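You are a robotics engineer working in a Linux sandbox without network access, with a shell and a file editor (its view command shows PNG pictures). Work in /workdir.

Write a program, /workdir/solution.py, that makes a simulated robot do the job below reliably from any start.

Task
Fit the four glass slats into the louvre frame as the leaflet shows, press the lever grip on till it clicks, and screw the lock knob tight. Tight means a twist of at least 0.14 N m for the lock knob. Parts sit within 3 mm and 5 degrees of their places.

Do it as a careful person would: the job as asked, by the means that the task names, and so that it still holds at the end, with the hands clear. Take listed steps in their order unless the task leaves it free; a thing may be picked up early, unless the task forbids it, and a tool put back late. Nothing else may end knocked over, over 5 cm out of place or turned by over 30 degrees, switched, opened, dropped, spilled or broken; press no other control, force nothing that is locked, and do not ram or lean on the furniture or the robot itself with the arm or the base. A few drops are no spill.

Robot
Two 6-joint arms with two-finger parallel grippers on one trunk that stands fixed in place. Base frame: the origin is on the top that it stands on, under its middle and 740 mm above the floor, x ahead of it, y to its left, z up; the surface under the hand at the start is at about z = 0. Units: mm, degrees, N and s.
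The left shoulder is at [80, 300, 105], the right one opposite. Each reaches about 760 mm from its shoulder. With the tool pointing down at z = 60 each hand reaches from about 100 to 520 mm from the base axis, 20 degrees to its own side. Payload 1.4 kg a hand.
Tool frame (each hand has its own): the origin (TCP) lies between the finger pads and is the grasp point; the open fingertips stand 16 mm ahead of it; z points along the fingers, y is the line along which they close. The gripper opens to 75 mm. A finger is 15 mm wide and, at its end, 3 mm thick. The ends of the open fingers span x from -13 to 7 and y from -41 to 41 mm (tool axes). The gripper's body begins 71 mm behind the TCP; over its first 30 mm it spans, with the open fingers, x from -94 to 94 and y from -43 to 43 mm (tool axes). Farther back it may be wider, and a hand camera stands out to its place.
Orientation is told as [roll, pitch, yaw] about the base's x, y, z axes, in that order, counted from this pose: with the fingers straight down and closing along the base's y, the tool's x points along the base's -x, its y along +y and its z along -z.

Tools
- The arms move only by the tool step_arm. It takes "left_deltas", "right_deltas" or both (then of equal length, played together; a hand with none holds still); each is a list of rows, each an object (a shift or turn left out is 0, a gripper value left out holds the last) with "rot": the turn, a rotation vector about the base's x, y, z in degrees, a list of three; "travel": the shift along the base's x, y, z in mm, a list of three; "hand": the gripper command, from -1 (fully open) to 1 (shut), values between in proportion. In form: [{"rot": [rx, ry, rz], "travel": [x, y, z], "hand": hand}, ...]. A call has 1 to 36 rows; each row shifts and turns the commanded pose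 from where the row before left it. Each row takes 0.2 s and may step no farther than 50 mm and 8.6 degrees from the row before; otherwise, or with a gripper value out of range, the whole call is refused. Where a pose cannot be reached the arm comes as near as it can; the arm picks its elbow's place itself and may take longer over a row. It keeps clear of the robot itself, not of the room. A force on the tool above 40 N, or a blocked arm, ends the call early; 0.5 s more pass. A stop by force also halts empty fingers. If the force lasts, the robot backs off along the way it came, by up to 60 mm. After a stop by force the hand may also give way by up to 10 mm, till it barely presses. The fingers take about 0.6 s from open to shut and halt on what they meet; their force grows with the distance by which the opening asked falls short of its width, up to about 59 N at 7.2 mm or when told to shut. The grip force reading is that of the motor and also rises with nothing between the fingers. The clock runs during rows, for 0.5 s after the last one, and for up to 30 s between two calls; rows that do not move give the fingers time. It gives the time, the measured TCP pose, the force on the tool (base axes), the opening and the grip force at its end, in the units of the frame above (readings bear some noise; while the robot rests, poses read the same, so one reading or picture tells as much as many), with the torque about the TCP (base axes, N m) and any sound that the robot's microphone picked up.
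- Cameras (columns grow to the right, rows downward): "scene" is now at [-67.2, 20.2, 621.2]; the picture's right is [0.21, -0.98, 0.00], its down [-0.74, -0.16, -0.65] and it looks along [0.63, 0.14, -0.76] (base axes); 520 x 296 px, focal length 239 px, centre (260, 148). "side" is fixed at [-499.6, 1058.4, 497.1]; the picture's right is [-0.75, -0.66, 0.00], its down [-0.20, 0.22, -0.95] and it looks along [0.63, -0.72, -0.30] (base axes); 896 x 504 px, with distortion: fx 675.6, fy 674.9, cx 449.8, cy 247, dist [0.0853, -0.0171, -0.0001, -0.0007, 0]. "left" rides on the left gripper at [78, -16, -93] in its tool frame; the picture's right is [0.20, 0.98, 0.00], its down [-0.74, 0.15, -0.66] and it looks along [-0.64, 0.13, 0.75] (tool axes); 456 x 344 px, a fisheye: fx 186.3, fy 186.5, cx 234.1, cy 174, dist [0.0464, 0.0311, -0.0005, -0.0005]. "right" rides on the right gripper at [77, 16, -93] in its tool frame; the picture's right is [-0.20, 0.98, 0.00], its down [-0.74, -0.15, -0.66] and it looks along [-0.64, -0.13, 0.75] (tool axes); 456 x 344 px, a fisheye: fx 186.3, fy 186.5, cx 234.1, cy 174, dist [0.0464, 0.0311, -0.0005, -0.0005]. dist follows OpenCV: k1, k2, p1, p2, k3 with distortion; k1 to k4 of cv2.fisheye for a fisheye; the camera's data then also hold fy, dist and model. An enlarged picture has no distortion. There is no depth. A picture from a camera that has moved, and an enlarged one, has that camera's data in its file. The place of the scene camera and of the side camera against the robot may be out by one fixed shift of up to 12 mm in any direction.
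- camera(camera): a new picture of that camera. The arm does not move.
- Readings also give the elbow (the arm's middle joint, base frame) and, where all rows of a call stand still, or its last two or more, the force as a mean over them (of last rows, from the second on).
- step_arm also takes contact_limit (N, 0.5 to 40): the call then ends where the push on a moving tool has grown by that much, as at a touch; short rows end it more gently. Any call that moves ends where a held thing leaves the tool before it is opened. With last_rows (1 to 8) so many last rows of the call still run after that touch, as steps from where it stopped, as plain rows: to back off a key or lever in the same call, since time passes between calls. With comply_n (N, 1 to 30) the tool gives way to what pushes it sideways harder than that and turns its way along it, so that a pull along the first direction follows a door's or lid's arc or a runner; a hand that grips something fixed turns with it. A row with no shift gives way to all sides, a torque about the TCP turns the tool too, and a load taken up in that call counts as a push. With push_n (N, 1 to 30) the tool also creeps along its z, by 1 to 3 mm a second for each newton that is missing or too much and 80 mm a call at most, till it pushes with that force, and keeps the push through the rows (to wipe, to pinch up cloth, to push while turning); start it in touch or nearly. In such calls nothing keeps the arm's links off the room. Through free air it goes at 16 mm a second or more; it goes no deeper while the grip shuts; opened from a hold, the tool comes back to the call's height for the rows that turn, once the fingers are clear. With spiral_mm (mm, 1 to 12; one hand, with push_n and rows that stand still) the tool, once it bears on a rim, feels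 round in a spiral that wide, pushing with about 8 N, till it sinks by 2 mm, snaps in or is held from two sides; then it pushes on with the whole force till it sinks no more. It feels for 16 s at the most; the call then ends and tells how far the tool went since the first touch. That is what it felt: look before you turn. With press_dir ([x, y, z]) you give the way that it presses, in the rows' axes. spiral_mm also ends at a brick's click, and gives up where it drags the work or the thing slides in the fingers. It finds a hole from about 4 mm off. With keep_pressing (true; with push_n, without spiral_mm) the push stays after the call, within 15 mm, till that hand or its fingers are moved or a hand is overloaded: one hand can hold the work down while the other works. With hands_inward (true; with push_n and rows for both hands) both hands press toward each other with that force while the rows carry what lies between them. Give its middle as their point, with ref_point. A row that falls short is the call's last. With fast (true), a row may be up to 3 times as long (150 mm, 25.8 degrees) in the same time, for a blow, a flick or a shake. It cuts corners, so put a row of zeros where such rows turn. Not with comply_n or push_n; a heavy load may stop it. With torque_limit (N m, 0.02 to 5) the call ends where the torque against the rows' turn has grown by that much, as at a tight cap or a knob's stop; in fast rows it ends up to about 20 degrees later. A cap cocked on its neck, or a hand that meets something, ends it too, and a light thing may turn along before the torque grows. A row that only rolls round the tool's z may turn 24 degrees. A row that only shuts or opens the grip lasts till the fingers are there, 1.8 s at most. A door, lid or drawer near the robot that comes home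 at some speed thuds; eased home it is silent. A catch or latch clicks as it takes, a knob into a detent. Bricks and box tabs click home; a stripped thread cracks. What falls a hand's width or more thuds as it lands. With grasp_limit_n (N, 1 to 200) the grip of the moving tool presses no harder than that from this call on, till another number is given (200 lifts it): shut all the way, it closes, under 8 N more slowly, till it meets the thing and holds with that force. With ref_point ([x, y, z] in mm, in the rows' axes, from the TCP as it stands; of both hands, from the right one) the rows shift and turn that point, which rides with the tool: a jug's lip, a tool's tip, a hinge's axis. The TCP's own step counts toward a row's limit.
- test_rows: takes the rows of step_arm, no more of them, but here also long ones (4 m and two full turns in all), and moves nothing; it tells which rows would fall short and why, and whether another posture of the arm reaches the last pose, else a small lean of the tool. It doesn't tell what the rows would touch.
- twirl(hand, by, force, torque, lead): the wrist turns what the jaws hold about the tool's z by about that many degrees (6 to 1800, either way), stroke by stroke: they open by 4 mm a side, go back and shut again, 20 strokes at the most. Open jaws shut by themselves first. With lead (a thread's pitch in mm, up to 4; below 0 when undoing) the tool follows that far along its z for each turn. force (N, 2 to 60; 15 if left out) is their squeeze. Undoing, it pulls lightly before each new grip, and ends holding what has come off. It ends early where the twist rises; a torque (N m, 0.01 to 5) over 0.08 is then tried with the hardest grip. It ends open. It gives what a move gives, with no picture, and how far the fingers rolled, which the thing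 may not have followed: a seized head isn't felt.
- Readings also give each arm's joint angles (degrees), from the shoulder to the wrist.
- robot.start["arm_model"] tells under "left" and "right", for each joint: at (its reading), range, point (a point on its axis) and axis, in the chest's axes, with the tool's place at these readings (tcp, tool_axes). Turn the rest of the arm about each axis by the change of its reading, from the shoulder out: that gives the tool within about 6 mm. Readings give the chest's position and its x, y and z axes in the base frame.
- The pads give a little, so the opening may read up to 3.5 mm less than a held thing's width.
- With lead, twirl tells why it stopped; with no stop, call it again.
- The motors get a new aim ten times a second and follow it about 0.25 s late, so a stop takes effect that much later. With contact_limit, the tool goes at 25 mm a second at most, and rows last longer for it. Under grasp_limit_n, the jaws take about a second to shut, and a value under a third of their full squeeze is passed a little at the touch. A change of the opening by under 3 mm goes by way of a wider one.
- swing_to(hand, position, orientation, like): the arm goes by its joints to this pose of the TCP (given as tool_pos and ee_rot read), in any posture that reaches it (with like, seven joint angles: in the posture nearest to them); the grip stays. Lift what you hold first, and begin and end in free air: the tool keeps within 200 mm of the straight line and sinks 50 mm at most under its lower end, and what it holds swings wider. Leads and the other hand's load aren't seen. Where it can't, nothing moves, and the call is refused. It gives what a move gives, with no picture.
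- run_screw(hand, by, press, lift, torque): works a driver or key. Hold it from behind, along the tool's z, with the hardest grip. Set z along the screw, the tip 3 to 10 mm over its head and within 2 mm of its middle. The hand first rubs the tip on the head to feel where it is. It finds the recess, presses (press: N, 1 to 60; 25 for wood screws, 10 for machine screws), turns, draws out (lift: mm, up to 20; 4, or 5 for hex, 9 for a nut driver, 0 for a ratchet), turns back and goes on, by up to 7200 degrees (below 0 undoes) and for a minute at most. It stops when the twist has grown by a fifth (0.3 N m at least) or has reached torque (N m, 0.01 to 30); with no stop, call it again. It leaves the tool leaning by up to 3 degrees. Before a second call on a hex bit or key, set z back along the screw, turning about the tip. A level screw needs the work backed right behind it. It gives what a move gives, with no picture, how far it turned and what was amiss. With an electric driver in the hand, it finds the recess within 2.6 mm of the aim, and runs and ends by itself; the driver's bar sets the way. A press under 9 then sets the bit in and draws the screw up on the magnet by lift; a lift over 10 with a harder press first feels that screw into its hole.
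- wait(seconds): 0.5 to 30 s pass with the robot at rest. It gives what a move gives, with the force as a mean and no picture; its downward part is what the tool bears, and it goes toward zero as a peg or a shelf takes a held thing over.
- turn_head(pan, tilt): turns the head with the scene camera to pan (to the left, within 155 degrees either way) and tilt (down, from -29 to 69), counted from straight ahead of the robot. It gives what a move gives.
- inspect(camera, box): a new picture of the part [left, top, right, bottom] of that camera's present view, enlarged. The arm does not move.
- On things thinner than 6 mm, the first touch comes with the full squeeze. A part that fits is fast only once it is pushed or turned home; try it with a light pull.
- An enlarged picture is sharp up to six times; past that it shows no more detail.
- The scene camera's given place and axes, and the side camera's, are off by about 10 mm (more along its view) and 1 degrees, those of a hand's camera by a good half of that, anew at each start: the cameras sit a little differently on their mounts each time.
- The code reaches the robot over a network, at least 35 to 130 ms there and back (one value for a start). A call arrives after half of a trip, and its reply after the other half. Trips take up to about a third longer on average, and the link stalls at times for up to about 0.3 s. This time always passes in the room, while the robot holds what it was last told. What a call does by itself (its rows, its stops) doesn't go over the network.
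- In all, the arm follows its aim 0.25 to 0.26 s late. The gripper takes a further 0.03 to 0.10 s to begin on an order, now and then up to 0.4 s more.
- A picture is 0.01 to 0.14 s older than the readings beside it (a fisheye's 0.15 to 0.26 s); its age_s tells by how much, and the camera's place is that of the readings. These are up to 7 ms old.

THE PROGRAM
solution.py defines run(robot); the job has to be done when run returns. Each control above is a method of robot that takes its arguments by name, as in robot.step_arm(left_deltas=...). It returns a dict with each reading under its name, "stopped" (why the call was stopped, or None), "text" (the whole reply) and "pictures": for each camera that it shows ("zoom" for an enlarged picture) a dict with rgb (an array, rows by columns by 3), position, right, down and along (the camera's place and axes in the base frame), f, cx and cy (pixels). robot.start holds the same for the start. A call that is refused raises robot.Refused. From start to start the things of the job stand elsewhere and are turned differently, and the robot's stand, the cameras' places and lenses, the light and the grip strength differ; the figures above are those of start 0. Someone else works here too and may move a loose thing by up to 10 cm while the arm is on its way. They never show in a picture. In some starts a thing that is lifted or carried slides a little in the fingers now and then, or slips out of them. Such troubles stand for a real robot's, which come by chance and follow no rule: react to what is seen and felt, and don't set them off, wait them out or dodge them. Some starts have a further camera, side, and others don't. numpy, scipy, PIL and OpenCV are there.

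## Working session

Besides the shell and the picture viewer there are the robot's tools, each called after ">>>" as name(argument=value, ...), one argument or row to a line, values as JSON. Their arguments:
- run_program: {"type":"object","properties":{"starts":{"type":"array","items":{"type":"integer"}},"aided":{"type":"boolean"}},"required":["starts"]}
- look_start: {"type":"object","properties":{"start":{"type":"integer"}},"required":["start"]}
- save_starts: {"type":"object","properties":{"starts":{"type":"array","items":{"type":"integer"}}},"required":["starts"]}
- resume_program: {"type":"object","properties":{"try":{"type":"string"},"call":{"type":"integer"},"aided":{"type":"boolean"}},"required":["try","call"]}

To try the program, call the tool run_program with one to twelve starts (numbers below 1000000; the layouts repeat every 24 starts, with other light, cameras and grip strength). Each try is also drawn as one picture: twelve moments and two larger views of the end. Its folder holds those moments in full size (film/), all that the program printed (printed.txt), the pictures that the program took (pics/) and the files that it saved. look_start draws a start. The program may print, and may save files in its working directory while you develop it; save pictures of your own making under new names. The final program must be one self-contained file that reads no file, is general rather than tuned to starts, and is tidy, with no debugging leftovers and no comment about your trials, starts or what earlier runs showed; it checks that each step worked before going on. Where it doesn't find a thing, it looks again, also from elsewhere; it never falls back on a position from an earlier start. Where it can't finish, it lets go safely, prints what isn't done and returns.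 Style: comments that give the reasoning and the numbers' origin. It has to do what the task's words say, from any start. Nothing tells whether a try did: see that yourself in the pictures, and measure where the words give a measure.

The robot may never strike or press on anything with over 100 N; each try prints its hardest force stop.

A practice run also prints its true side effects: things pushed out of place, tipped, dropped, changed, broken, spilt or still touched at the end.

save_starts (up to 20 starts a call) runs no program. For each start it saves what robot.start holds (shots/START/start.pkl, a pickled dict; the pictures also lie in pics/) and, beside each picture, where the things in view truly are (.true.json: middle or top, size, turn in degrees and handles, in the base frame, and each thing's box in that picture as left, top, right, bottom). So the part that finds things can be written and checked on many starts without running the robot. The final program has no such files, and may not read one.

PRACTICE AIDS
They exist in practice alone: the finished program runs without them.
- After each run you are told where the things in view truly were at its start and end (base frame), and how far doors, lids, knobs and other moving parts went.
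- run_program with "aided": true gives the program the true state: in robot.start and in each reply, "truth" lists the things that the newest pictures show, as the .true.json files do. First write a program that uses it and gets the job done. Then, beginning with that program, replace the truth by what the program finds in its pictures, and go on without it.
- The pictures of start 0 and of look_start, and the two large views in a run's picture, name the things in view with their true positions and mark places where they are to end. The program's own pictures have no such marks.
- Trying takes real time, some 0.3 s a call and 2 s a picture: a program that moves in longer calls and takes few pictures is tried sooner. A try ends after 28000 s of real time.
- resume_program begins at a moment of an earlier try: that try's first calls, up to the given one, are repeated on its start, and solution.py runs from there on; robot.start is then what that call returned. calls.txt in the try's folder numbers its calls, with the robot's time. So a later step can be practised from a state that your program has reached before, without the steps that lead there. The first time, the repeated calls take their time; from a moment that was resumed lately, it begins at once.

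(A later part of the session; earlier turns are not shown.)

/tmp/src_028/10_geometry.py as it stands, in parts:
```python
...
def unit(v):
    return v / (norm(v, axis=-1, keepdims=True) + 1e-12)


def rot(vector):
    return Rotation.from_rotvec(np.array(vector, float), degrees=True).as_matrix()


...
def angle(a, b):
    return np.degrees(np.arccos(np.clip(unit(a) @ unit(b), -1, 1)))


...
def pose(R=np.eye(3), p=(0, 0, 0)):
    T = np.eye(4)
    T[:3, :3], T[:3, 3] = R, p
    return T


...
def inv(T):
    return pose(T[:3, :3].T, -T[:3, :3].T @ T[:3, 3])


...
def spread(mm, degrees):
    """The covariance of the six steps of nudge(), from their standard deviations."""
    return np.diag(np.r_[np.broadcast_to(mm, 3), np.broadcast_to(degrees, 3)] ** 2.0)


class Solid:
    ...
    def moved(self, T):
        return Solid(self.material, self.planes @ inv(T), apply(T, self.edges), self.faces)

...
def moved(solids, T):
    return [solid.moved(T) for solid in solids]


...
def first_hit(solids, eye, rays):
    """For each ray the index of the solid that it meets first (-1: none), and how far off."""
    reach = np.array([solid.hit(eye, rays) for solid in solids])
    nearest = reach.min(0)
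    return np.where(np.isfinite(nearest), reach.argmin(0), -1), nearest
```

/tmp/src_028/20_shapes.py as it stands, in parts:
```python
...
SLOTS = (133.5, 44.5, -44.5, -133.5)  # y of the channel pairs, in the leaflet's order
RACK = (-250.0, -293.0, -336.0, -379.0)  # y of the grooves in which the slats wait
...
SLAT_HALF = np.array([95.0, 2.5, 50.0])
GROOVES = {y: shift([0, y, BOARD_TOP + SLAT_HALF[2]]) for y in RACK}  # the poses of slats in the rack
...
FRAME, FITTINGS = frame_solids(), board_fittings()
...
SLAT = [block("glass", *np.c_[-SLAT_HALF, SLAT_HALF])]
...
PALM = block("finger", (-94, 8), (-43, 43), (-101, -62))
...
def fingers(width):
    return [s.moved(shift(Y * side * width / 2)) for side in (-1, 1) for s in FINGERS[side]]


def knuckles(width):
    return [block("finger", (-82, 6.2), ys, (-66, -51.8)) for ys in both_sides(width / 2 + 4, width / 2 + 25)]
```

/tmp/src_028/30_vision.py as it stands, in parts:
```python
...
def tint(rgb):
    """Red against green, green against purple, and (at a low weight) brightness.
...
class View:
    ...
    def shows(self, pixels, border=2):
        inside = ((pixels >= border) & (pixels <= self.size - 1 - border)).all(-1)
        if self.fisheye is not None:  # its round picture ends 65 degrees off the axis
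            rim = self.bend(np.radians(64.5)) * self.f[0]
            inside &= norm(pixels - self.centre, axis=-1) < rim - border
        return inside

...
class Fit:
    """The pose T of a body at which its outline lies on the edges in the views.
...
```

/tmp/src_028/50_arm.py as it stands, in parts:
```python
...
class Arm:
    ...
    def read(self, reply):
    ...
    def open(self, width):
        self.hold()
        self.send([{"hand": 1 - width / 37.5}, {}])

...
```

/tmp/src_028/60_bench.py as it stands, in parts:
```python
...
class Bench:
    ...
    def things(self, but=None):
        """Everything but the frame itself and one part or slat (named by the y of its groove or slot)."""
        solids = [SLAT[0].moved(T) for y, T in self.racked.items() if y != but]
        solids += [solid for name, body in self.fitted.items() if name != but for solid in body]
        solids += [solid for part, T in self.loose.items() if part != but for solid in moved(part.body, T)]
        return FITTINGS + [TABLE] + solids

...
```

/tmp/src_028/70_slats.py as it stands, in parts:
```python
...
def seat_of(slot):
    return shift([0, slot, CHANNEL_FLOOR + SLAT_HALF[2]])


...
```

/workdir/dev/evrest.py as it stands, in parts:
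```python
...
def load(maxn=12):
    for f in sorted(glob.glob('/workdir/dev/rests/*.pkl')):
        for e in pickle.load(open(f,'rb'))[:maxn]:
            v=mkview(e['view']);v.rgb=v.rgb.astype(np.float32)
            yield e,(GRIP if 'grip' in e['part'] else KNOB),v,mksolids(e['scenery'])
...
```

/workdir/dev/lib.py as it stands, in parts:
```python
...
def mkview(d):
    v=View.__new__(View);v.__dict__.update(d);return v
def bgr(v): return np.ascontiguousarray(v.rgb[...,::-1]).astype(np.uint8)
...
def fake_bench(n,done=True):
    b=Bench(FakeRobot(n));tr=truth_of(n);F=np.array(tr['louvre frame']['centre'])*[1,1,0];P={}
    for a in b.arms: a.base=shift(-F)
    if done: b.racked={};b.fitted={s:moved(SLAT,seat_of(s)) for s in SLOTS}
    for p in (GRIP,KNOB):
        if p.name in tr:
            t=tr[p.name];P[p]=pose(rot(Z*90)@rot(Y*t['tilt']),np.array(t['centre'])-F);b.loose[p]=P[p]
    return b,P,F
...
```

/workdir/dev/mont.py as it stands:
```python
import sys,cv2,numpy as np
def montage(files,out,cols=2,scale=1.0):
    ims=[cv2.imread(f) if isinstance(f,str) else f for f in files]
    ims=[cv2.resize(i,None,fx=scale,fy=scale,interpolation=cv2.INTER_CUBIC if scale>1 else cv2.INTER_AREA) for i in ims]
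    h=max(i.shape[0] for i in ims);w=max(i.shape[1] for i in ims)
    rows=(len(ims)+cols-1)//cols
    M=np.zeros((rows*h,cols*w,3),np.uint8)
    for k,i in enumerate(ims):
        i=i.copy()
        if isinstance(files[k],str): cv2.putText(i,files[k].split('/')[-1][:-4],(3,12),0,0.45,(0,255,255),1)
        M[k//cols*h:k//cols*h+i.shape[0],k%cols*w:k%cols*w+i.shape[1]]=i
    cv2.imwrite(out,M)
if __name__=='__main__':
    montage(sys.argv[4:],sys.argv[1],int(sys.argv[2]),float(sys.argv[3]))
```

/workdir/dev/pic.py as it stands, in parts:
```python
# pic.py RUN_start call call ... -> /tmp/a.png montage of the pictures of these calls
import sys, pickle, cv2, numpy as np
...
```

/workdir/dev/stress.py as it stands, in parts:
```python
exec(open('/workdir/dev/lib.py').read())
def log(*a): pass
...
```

>>> run_program(
  starts=[168,169,172,173,174,175,177,178,179,181,182,190],
  aided=true,
)

```text
start 168: the program ran to its end; ended at 261 s after 99 calls; force stops 0; side effects: none; picture: runs/029_start168/film.png
truly, at the start (base frame, mm): glass slat middle [365.0, -60.0, 62.0], turned -90.0 degrees; glass slat middle [365.0, -103.0, 62.0], turned -90.0 degrees; glass slat middle [365.0, -146.0, 62.0], turned -90.0 degrees; glass slat middle [365.0, -189.0, 62.0], turned -90.0 degrees; lever grip middle [250.0, 520.0, 10.0], turned 179.0 degrees; lock knob middle [318.0, 512.0, 13.0], turned -46.0 degrees; louvre frame middle [365.0, 190.0, 68.0], turned -90.0 degrees; louvre work board middle [385.0, 140.0, 17.0], turned -90.0 degrees; louvre leaflet middle [679.0, 128.0, 133.0], turned -92.0 degrees; tambi press work board middle [425.0, 520.0, -235.0], turned 0.0 degrees
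truly, at the end (base frame, mm): glass slat middle [364.0, 323.0, 72.0], turned -90.0 degrees; glass slat middle [364.0, 235.0, 72.0], turned -90.0 degrees; glass slat middle [386.0, -18.0, 59.0], turned -90.0 degrees; glass slat middle [365.0, -189.0, 62.0], turned -90.0 degrees; lever grip middle [250.0, 520.0, 10.0], turned 179.0 degrees; lock knob middle [318.0, 512.0, 13.0], turned -46.0 degrees; louvre frame middle [365.0, 190.0, 68.0], turned -90.0 degrees
Trouble: dropped on purpose

start 169: the program ran to its end; ended at 102 s after 42 calls; force stops 0; side effects: none; picture: runs/029_start169/film.png
truly, at the start (base frame, mm): glass slat middle [365.0, -60.0, 62.0], turned -90.0 degrees; glass slat middle [365.0, -103.0, 62.0], turned -90.0 degrees; glass slat middle [365.0, -146.0, 62.0], turned -90.0 degrees; glass slat middle [365.0, -189.0, 62.0], turned -90.0 degrees; lever grip middle [381.0, 444.0, 32.0], turned -115.0 degrees; lock knob middle [437.0, 516.0, 13.0], turned -179.0 degrees; louvre frame middle [365.0, 190.0, 68.0], turned -90.0 degrees; louvre work board middle [385.0, 140.0, 17.0], turned -90.0 degrees
truly, at the end (base frame, mm): glass slat middle [386.0, 70.0, 68.0], turned 7.0 degrees; glass slat middle [365.0, -103.0, 62.0], turned -90.0 degrees; glass slat middle [365.0, -146.0, 62.0], turned -90.0 degrees; glass slat middle [365.0, -189.0, 62.0], turned -90.0 degrees; lever grip middle [381.0, 444.0, 32.0], turned -115.0 degrees; lock knob middle [437.0, 516.0, 13.0], turned -179.0 degrees; louvre frame middle [365.0, 190.0, 68.0], turned -90.0 degrees
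Trouble: dropped on purpose

start 172: the program ran to its end; ended at 103 s after 41 calls; force stops 0; side effects: none; picture: runs/029_start172/film.png
truly, at the start (base frame, mm): glass slat middle [315.0, 40.0, 62.0], turned -90.0 degrees; glass slat middle [315.0, -3.0, 62.0], turned -90.0 degrees; glass slat middle [315.0, -46.0, 62.0], turned -90.0 degrees; glass slat middle [315.0, -89.0, 62.0], turned -90.0 degrees; lever grip middle [195.0, 564.0, 32.0], turned 35.0 degrees; lock knob middle [338.0, 521.0, 21.0], turned -21.0 degrees; louvre frame middle [315.0, 290.0, 68.0], turned -90.0 degrees; louvre work board middle [335.0, 240.0, 17.0], turned -90.0 degrees; louvre leaflet middle [625.0, 259.0, 133.0], turned -89.0 degrees
truly, at the end (base frame, mm): glass slat middle [364.0, 76.0, 56.0], turned -90.0 degrees; glass slat middle [315.0, -3.0, 62.0], turned -90.0 degrees; glass slat middle [315.0, -46.0, 62.0], turned -90.0 degrees; glass slat middle [315.0, -89.0, 62.0], turned -90.0 degrees; lever grip middle [195.0, 564.0, 32.0], turned 35.0 degrees; lock knob middle [338.0, 521.0, 21.0], turned -21.0 degrees; louvre frame middle [315.0, 290.0, 68.0], turned -90.0 degrees; louvre work board middle [335.0, 240.0, 17.0], turned -90.0 degrees
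Trouble: dropped on purpose

start 173: the program ran to its end; ended at 374 s after 151 calls; force stops 0; side effects: none; picture: runs/029_start173/film.png
truly, at the start (base frame, mm): glass slat middle [365.0, -160.0, 62.0], turned -90.0 degrees; glass slat middle [365.0, -203.0, 62.0], turned -90.0 degrees; glass slat middle [365.0, -246.0, 62.0], turned -90.0 degrees; glass slat middle [365.0, -290.0, 62.0], turned -90.0 degrees; lever grip middle [338.0, 415.0, 20.0], turned 159.0 degrees; lock knob middle [277.0, 427.0, 9.0], turned 122.0 degrees; louvre work board middle [385.0, 40.0, 17.0], turned -90.0 degrees; louvre frame middle [365.0, 90.0, 68.0], turned -90.0 degrees; louvre leaflet middle [675.0, 64.0, 133.0], turned -91.0 degrees
truly, at the end (base frame, mm): glass slat middle [363.0, 224.0, 72.0], turned -90.0 degrees; glass slat middle [365.0, 134.0, 72.0], turned -90.0 degrees; glass slat middle [364.0, 45.0, 72.0], turned -90.0 degrees; glass slat middle [389.0, -198.0, 48.0], turned -90.0 degrees; lever grip middle [338.0, 415.0, 20.0], turned 159.0 degrees; lock knob middle [277.0, 427.0, 9.0], turned 122.0 degrees
Trouble: dropped on purpose

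start 174: the program ran to its end; ended at 110 s after 42 calls; force stops 0; side effects: none; picture: runs/029_start174/film.png
truly, at the start (base frame, mm): glass slat middle [315.0, -110.0, 62.0], turned -90.0 degrees; glass slat middle [315.0, -153.0, 62.0], turned -90.0 degrees; glass slat middle [315.0, -196.0, 62.0], turned -90.0 degrees; glass slat middle [315.0, -239.0, 62.0], turned -90.0 degrees; lever grip middle [225.0, 477.0, 20.0], turned -4.0 degrees; lock knob middle [363.0, 493.0, 9.0], turned -56.0 degrees; louvre frame middle [315.0, 140.0, 68.0], turned -90.0 degrees; louvre leaflet middle [635.0, 117.0, 133.0], turned -90.0 degrees; louvre work board middle [335.0, 90.0, 17.0], turned -90.0 degrees
truly, at the end (base frame, mm): glass slat middle [340.0, -64.0, 61.0], turned -90.0 degrees; glass slat middle [315.0, -153.0, 62.0], turned -90.0 degrees; glass slat middle [315.0, -196.0, 62.0], turned -90.0 degrees; glass slat middle [315.0, -239.0, 62.0], turned -90.0 degrees; lever grip middle [225.0, 477.0, 20.0], turned -4.0 degrees; lock knob middle [363.0, 493.0, 9.0], turned -56.0 degrees; louvre frame middle [315.0, 140.0, 68.0], turned -90.0 degrees
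Trouble: dropped on purpose

start 175: the program ran to its end; ended at 109 s after 44 calls; force stops 0; side effects: none; picture: runs/029_start175/film.png
truly, at the start (base frame, mm): glass slat middle [315.0, -60.0, 62.0], turned -90.0 degrees; glass slat middle [315.0, -103.0, 62.0], turned -90.0 degrees; glass slat middle [315.0, -146.0, 62.0], turned -90.0 degrees; glass slat middle [315.0, -189.0, 62.0], turned -90.0 degrees; lever grip middle [398.0, 520.0, 10.0], turned -178.0 degrees; lock knob middle [424.0, 443.0, 21.0], turned -136.0 degrees; louvre frame middle [315.0, 190.0, 68.0], turned -90.0 degrees; louvre work board middle [335.0, 140.0, 17.0], turned -90.0 degrees; louvre leaflet middle [632.0, 114.0, 133.0], turned -90.0 degrees
truly, at the end (base frame, mm): glass slat middle [318.0, -28.0, 67.0], turned -90.0 degrees; glass slat middle [315.0, -103.0, 62.0], turned -90.0 degrees; glass slat middle [315.0, -146.0, 62.0], turned -90.0 degrees; glass slat middle [315.0, -189.0, 62.0], turned -90.0 degrees; lever grip middle [398.0, 520.0, 10.0], turned -178.0 degrees; lock knob middle [424.0, 443.0, 21.0], turned -136.0 degrees; louvre frame middle [315.0, 190.0, 68.0], turned -90.0 degrees
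Trouble: dropped on purpose

start 177: the program ran to its end; ended at 177 s after 69 calls; force stops 0; side effects: none; picture: runs/029_start177/film.png
truly, at the start (base frame, mm): glass slat middle [315.0, -10.0, 62.0], turned -90.0 degrees; glass slat middle [315.0, -53.0, 62.0], turned -90.0 degrees; glass slat middle [315.0, -96.0, 62.0], turned -90.0 degrees; glass slat middle [315.0, -139.0, 62.0], turned -90.0 degrees; lever grip middle [401.0, 575.0, 20.0], turned -35.0 degrees; lock knob middle [245.0, 525.0, 21.0], turned -103.0 degrees; louvre frame middle [315.0, 240.0, 68.0], turned -90.0 degrees; louvre work board middle [335.0, 190.0, 17.0], turned -90.0 degrees; louvre leaflet middle [626.0, 157.0, 133.0], turned -90.0 degrees
truly, at the end (base frame, mm): glass slat middle [315.0, 374.0, 72.0], turned -90.0 degrees; glass slat middle [338.0, -4.0, 48.0], turned -90.0 degrees; glass slat middle [315.0, -96.0, 62.0], turned -90.0 degrees; glass slat middle [315.0, -139.0, 62.0], turned -90.0 degrees; lever grip middle [401.0, 575.0, 20.0], turned -35.0 degrees; lock knob middle [245.0, 525.0, 21.0], turned -103.0 degrees; louvre frame middle [315.0, 240.0, 68.0], turned -90.0 degrees; louvre work board middle [335.0, 190.0, 17.0], turned -90.0 degrees
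Trouble: dropped on purpose

start 178: the program ran to its end; ended at 170 s after 68 calls; force stops 0; side effects: none; picture: runs/029_start178/film.png
truly, at the start (base frame, mm): glass slat middle [365.0, 40.0, 62.0], turned -90.0 degrees; glass slat middle [365.0, -3.0, 62.0], turned -90.0 degrees; glass slat middle [365.0, -46.0, 62.0], turned -90.0 degrees; glass slat middle [365.0, -89.0, 62.0], turned -90.0 degrees; lever grip middle [276.0, 622.0, 20.0], turned -42.0 degrees; lock knob middle [363.0, 635.0, 9.0], turned 121.0 degrees; louvre frame middle [365.0, 290.0, 68.0], turned -90.0 degrees; louvre work board middle [385.0, 240.0, 17.0], turned -90.0 degrees; louvre leaflet middle [677.0, 210.0, 133.0], turned -92.0 degrees
truly, at the end (base frame, mm): glass slat middle [367.0, 423.0, 72.0], turned -90.0 degrees; glass slat middle [374.0, 43.0, 37.0], turned 95.0 degrees; glass slat middle [365.0, -46.0, 62.0], turned -90.0 degrees; glass slat middle [365.0, -89.0, 62.0], turned -90.0 degrees; lever grip middle [276.0, 622.0, 20.0], turned -42.0 degrees; lock knob middle [363.0, 635.0, 9.0], turned 121.0 degrees; louvre frame middle [365.0, 290.0, 68.0], turned -90.0 degrees; louvre work board middle [385.0, 240.0, 17.0], turned -90.0 degrees
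Trouble: dropped on purpose

start 179: the program ran to its end; ended at 314 s after 116 calls; force stops 0; side effects: none; picture: runs/029_start179/film.png
truly, at the start (base frame, mm): glass slat middle [315.0, -160.0, 62.0], turned -90.0 degrees; glass slat middle [315.0, -203.0, 62.0], turned -90.0 degrees; glass slat middle [314.0, -246.0, 62.0], turned -90.0 degrees; glass slat middle [315.0, -291.0, 62.0], turned -90.0 degrees; lever grip middle [405.0, 418.0, 20.0], turned -179.0 degrees; lock knob middle [195.0, 355.0, 21.0], turned -49.0 degrees; louvre frame middle [315.0, 90.0, 68.0], turned -90.0 degrees; louvre work board middle [335.0, 40.0, 17.0], turned -90.0 degrees; louvre leaflet middle [615.0, 40.0, 133.0], turned -90.0 degrees
truly, at the end (base frame, mm): glass slat middle [314.0, 223.0, 72.0], turned -90.0 degrees; glass slat middle [313.0, 134.0, 72.0], turned -90.0 degrees; glass slat middle [341.0, -35.0, 69.0], turned -177.0 degrees; glass slat middle [315.0, -289.0, 62.0], turned -90.0 degrees; lever grip middle [405.0, 418.0, 20.0], turned -179.0 degrees; lock knob middle [195.0, 355.0, 21.0], turned -49.0 degrees
Trouble: dropped on purpose

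start 181: the program ran to its end; ended at 432 s after 178 calls; force stops 0; side effects: none; picture: runs/029_start181/film.png
truly, at the start (base frame, mm): glass slat middle [365.0, -110.0, 62.0], turned -90.0 degrees; glass slat middle [365.0, -153.0, 62.0], turned -90.0 degrees; glass slat middle [365.0, -196.0, 62.0], turned -90.0 degrees; glass slat middle [365.0, -239.0, 62.0], turned -90.0 degrees; lever grip middle [375.0, 431.0, 32.0], turned 16.0 degrees; lock knob middle [427.0, 468.0, 9.0], turned 74.0 degrees; stove work board middle [425.0, -290.0, -239.0], turned 0.0 degrees; louvre frame middle [365.0, 140.0, 68.0], turned -90.0 degrees; louvre work board middle [385.0, 90.0, 17.0], turned -90.0 degrees
truly, at the end (base frame, mm): glass slat middle [364.0, 274.0, 72.0], turned -90.0 degrees; glass slat middle [365.0, 184.0, 72.0], turned -90.0 degrees; glass slat middle [366.0, 95.0, 72.0], turned -90.0 degrees; glass slat middle [387.0, -259.0, 30.0], turned 90.0 degrees; lever grip middle [375.0, 431.0, 32.0], turned 16.0 degrees; lock knob middle [427.0, 468.0, 9.0], turned 74.0 degrees
Trouble: dropped on purpose

start 182: the program ran to its end; ended at 372 s after 146 calls; force stops 0; side effects: none; picture: runs/029_start182/film.png
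truly, at the start (base frame, mm): glass slat middle [365.0, -160.0, 62.0], turned -90.0 degrees; glass slat middle [365.0, -203.0, 62.0], turned -90.0 degrees; glass slat middle [365.0, -246.0, 62.0], turned -90.0 degrees; glass slat middle [365.0, -290.0, 62.0], turned -90.0 degrees; lever grip middle [325.0, 325.0, 32.0], turned -33.0 degrees; lock knob middle [428.0, 444.0, 9.0], turned -34.0 degrees; louvre frame middle [365.0, 90.0, 68.0], turned -90.0 degrees; louvre work board middle [385.0, 40.0, 17.0], turned -90.0 degrees; louvre leaflet middle [676.0, 38.0, 133.0], turned -90.0 degrees; stove work board middle [425.0, -340.0, -239.0], turned 0.0 degrees
truly, at the end (base frame, mm): glass slat middle [364.0, 223.0, 72.0], turned -90.0 degrees; glass slat middle [365.0, 134.0, 72.0], turned -90.0 degrees; glass slat middle [364.0, 45.0, 72.0], turned -90.0 degrees; glass slat middle [381.0, -296.0, 37.0], turned 88.0 degrees; lever grip middle [325.0, 325.0, 32.0], turned -33.0 degrees; lock knob middle [428.0, 444.0, 9.0], turned -34.0 degrees
Trouble: dropped on purpose

start 190: the program ran to its end; ended at 181 s after 70 calls; force stops 0; side effects: none; picture: runs/029_start190/film.png
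truly, at the start (base frame, mm): glass slat middle [365.0, -10.0, 62.0], turned -90.0 degrees; glass slat middle [365.0, -53.0, 62.0], turned -90.0 degrees; glass slat middle [365.0, -96.0, 62.0], turned -90.0 degrees; glass slat middle [365.0, -139.0, 62.0], turned -90.0 degrees; lever grip middle [253.0, 529.0, 32.0], turned -167.0 degrees; lock knob middle [379.0, 580.0, 9.0], turned -156.0 degrees; louvre frame middle [365.0, 240.0, 68.0], turned -90.0 degrees; louvre work board middle [385.0, 190.0, 17.0], turned -90.0 degrees; louvre leaflet middle [670.0, 167.0, 133.0], turned -90.0 degrees
truly, at the end (base frame, mm): glass slat middle [364.0, 373.0, 72.0], turned -90.0 degrees; glass slat middle [383.0, 25.0, 68.0], turned -90.0 degrees; glass slat middle [365.0, -96.0, 62.0], turned -90.0 degrees; glass slat middle [365.0, -139.0, 62.0], turned -90.0 degrees; lever grip middle [253.0, 529.0, 32.0], turned -167.0 degrees; lock knob middle [379.0, 580.0, 9.0], turned -156.0 degrees; louvre frame middle [365.0, 240.0, 68.0], turned -90.0 degrees; louvre work board middle [385.0, 190.0, 17.0], turned -90.0 degrees
Trouble: dropped on purpose
```

```bash
cd /workdir; python3 - <<'E'
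exec(open('/workdir/dev/lib.py').read())
ims=[]
for d in sorted(glob.glob('runs/029_*')):
    D=pickle.load(open(d+'/views.pkl','rb'))
    odd=[s for s in D['slats'] if not(abs(s[0][0])<3 and (abs(s[0][2]-72)<1 or abs(s[0][2]-62)<1))]
    print(d[-3:],D['k'],D['side'],D['last'].round(),odd)
    for i in (0,2):
        im=bgr(mkview(D['views'][i]))[:260,20:440].copy();cv2.putText(im,d[-3:],(3,14),0,0.5,(0,255,255),1);ims.append(im)
cv2.imwrite('/tmp/a.png',np.vstack([np.hstack(ims[i:i+4]) for i in range(0,24,4)]))
E
```

```text
168 2 left [ -28. -185.  217.] [(array([  21., -208.,   59.]), 23, -90.0)]
169 0 left [ 22. -67. 229.] [(array([  21., -120.,   68.]), 90, 7.0)]
172 0 left [   8. -150.  220.] [(array([  49., -214.,   56.]), 31, -90.0)]
173 3 right [  -4. -242.  201.] [(array([  24., -288.,   48.]), 49, -90.0)]
174 0 left [  20. -168.  207.] [(array([  25., -204.,   61.]), 14, -90.0)]
175 0 left [ -32. -246.  196.] [(array([   3., -218.,   67.]), 51, -90.0)]
177 1 left [   9. -208.  210.] [(array([  23., -244.,   48.]), 51, -90.0)]
178 1 left [  -8. -259.  178.] [(array([   9., -247.,   37.]), 90, 95.0)]
179 2 right [  -8. -133.  234.] [(array([  26., -125.,   69.]), 90, -177.0)]
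181 3 right [   2. -287.  187.] [(array([  22., -399.,   30.]), 121, 90.0)]
182 3 right [   1. -292.  180.] [(array([  16., -386.,   37.]), 90, 88.0)]
190 1 left [  14. -192.  200.] [(array([  18., -215.,   68.]), 47, -90.0)]
```

View /tmp/a.png

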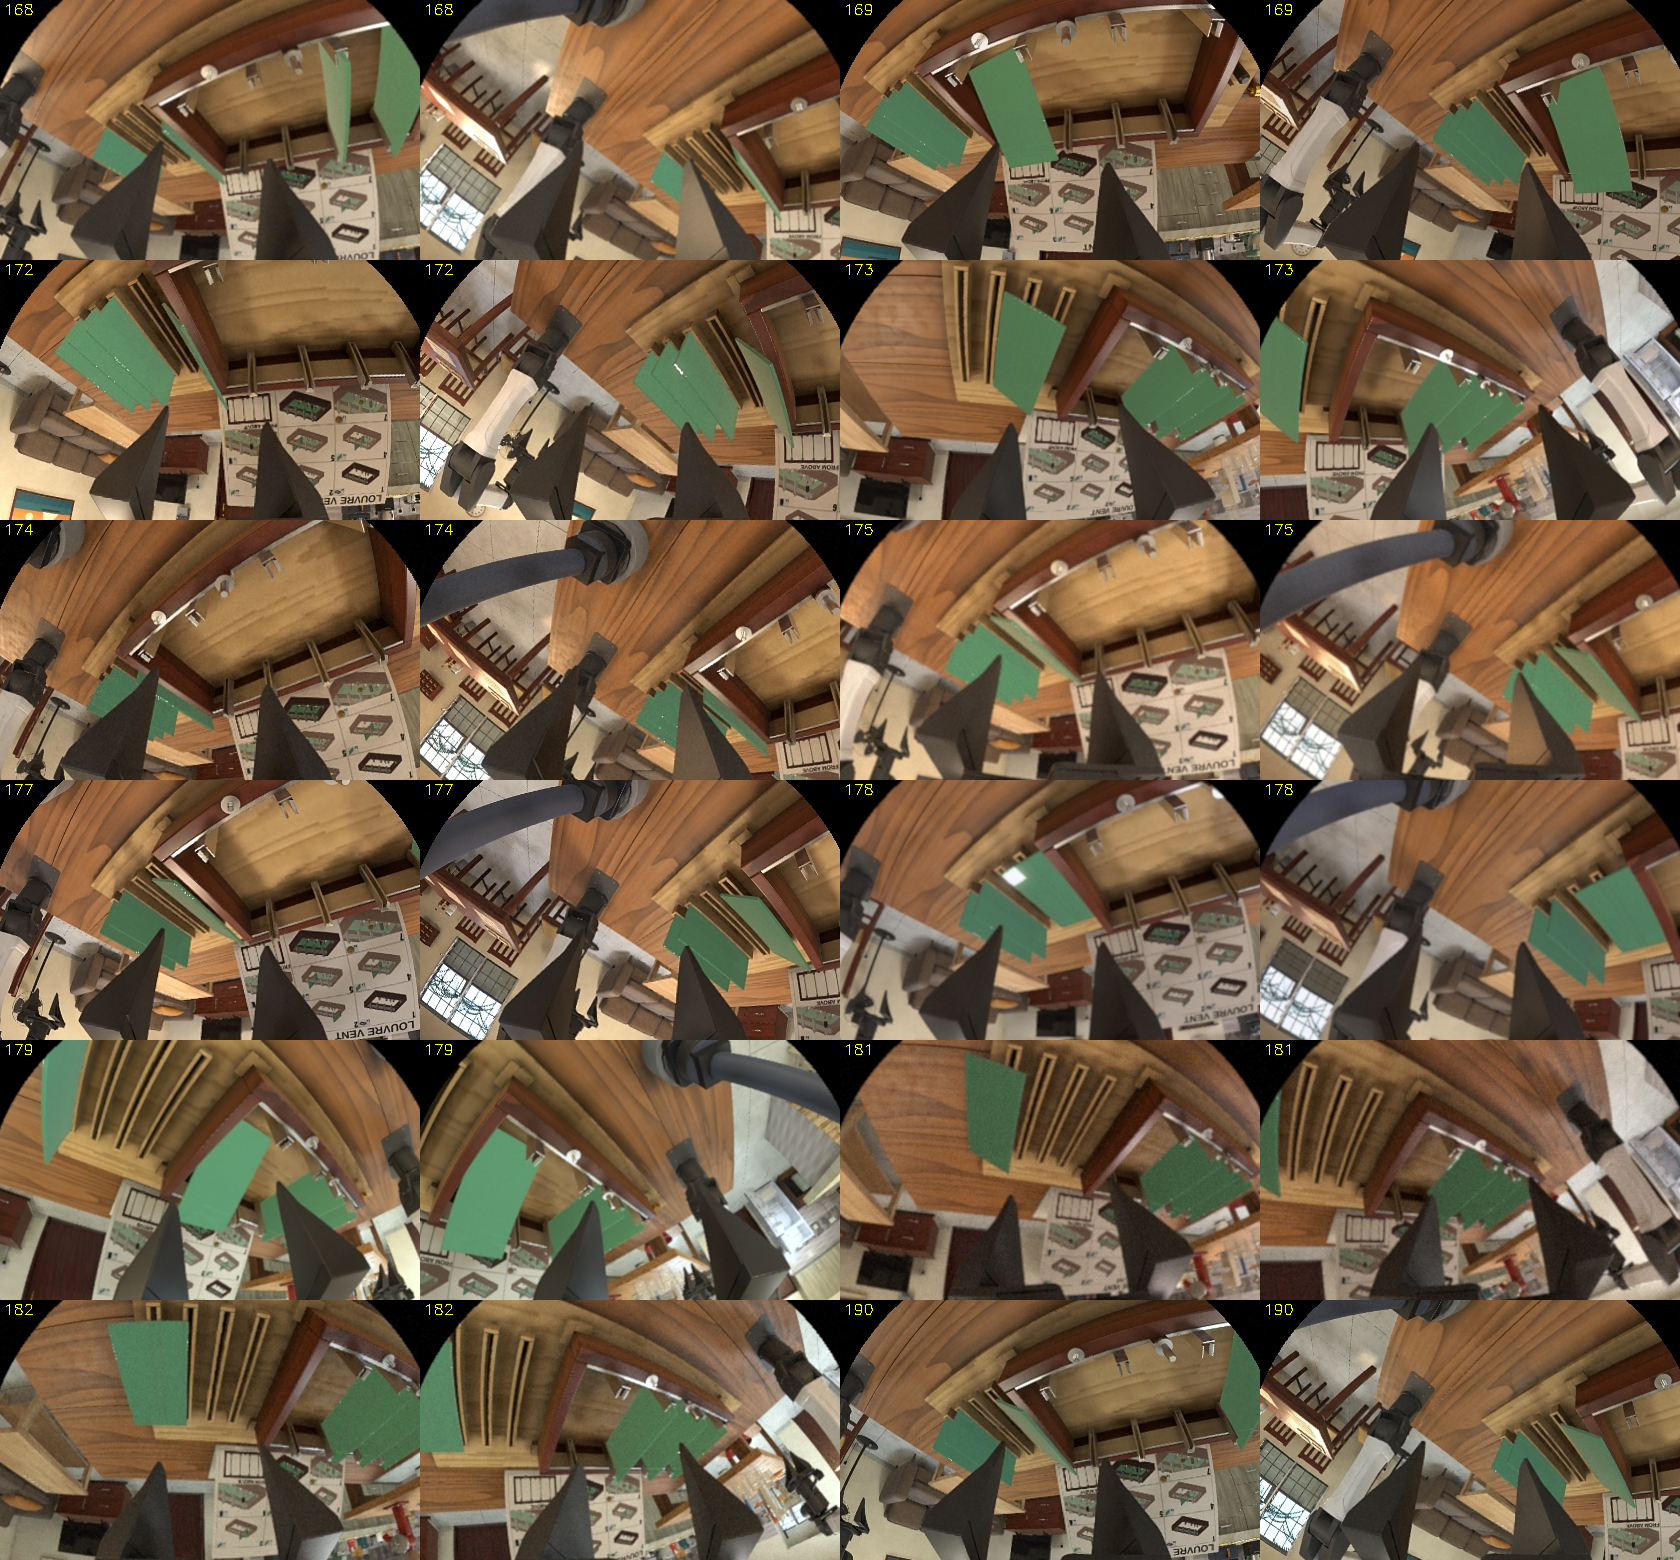

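```bash
cd /workdir; cat > src/75_fallen.py <<'E'
# ---------------------------------------------------------------- a slat that has fallen

class Greens:
    """The rays of a view with their votes: for a slat where it is green for no known reason, else against."""

    def __init__(self, view, scenery):
        pixels = np.mgrid[0:view.size[0]:4, 0:view.size[1]:4].reshape(2, -1).T
        pixels = pixels[view.shows(pixels)]
        self.eye, rays = view.at[:3, 3], view.rays(pixels) @ view.at[:3, :3].T
        index, free = first_hit(scenery, self.eye, rays)
        known = np.array([solid.material == "glass" for solid in scenery] + [False])[index]
        green = tint(cv2.blur(view.rgb, (3, 3))[pixels[:, 1], pixels[:, 0]])[:, 0] < -0.12  # glass -0.4, grey 0
        votes = np.where(green, 1.0 - known, -0.7)
        useful = (votes != 0) & (rays[:, 2] < -0.3)  # flatter rays leave the bench
        self.rays, self.free, self.votes = (np.float32(values[useful]) for values in (rays, free, votes))

    def count(self, poses):
        """The sum of the votes of those rays that would meet a slat, for each of its poses."""
        axes = np.float32(poses[:, :3, :3].transpose(2, 0, 1))
        eye, rays = (axes * np.float32(self.eye - poses[:, :3, 3])).sum(-1, keepdims=True), axes @ self.rays.T
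        reach = -eye[1] / (rays[1] + 1e-9)
        inside = [abs(eye[k] + reach * rays[k]) < SLAT_HALF[k] for k in (0, 2)]
        return (inside[0] & inside[1] & (reach > 0) & (reach < self.free)) @ self.votes


def best_voted(greens, y):
    """The slat pose with most votes, and their number. Clouds of poses narrow down from several attitudes."""
    random, found = np.random.default_rng(0), []
    for attitude in (0 * X, 45 * X, -45 * X, 90 * X, 120 * unit(X + Y + Z)):
        middle, cover = np.r_[0, y, 55, 0, 0, 0], spread((50, 100, 20), (22, 12, 15))
        for _ in range(18):
            steps = random.multivariate_normal(middle, cover, 200, check_valid="ignore")
            poses = np.array([pose(R, p) for R, p in zip(rot(steps[:, 3:]) @ rot(attitude), steps[:, :3])])
            votes = sum(green.count(poses) for green in greens)
            best = steps[votes.argsort()[-16:]]
            cover = 0.4 * cover + 0.6 * (best - middle).T @ (best - middle) / len(best)
            middle = best.mean(0)
        found.append((poses[votes.argmax()], votes.max()))
    return max(found, key=lambda entry: entry[1])


E
cat > /tmp/t7.py <<'E'
exec(open('/workdir/dev/lib.py').read())
ims=[];out={}
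for d in sorted(glob.glob('/workdir/runs/029_*')):
    D=pickle.load(open(d+'/views.pkl','rb'));k=D['k']
    odd=[s for s in D['slats'] if not(abs(s[0][0])<3 and (abs(s[0][2]-72)<1 or abs(s[0][2]-62)<1))][0]
    b,P,F=fake_bench(int(d[-3:])%24,False);b.racked={y:GROOVES[y] for y in RACK[k+1:]};b.fitted={s:moved(SLAT,seat_of(s)) for s in SLOTS[:k]}
    arm=b.arms[D['side']=='right'];V=[mkview(v) for v in D['views'][1:]];t0=time.time()
    G=[Greens(v,FRAME+b.things()+moved(fingers(75)+knuckles(75)+[PALM],v.at@inv(arm.mount))) for v in V]
    T,votes=best_voted(G,-250);t1=time.time()-t0
    fit=Fit(V,SLAT,T,spread(3,2),FRAME+b.things(),3);U=fit.T;out[d[-3:]]=(k,U)
    print(d[-3:],odd,T[:3,3]-odd[0],'%.0f/%.0f'%(votes,sum((g.votes>0).sum() for g in G)),U[:3,3]-odd[0],'%.0f'%angle(U[:3,2],Z),'%.2f %d %.1fs'%(fit.support,fit.count,t1),U[:3,0])
pickle.dump(out,open('/tmp/fallen.pkl','wb'))
E
python3 /tmp/t7.py
```

```text
168 (array([  21., -208.,   59.]), 23, -90.0) [ 4.85 -7.06  5.58] 90/134 [ 4.17 -7.82 -0.05] 29 0.81 101 3.3s [1.   0.02 0.01]
169 (array([  21., -120.,   68.]), 90, 7.0) [-0.45 -0.38 -0.47] 1210/1251 [ 0.18 -0.55 -1.27] 90 0.97 264 3.0s [0.81 0.11 0.57]
172 (array([  49., -214.,   56.]), 31, -90.0) [ -42.15 -166.51  -15.76] 5/87 [ -42.41 -166.45  -15.97] 10 1.00 5 1.6s [ 0.95  0.31 -0.  ]
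173 (array([  24., -288.,   48.]), 49, -90.0) [ 0.41 -1.75  0.97] 1223/1280 [-0.03 -0.6   0.29] 130 1.00 166 1.9s [ 1.   -0.   -0.01]
174 (array([  25., -204.,   61.]), 14, -90.0) [  2.79 -10.47   0.34] 163/225 [ 1.97 -8.24 -0.61] 21 0.98 101 2.2s [1.   0.02 0.02]
175 (array([   3., -218.,   67.]), 51, -90.0) [-33.41 -51.36 -54.94] 29/165 [-36.15 -50.68 -56.14] 93 0.50 5 2.0s [0.02 0.9  0.43]
177 (array([  23., -244.,   48.]), 51, -90.0) [ 1.53 -1.39 -3.34] 304/374 [ 1.64 -3.18 -3.95] 51 0.99 155 1.9s [1.   0.   0.02]
178 (array([   9., -247.,   37.]), 90, 95.0) [-1.91 -1.25 -0.14] 807/866 [ 0.42 -3.97 -2.55] 91 0.99 149 2.0s [1. 0. 0.]
179 (array([  26., -125.,   69.]), 90, -177.0) [ 0.74 -2.36  2.18] 1413/1585 [ 0.54 -0.82  0.21] 90 0.95 246 2.6s [0.81 0.05 0.58]
181 (array([  22., -399.,   30.]), 121, 90.0) [ 0.03 -0.48 -0.99] 856/877 [ 0.34 -0.89 -0.41] 121 0.99 191 2.0s [1.   0.04 0.02]
182 (array([  16., -386.,   37.]), 90, 88.0) [-1.46 -0.18  0.18] 1221/1265 [ 0.65 -1.02 -1.32] 91 1.00 207 2.0s [1.   0.01 0.  ]
190 (array([  18., -215.,   68.]), 47, -90.0) [1.33 1.08 0.28] 302/361 [ 0.74 -0.27  0.01] 47 1.00 231 2.3s [1.   0.02 0.02]
```

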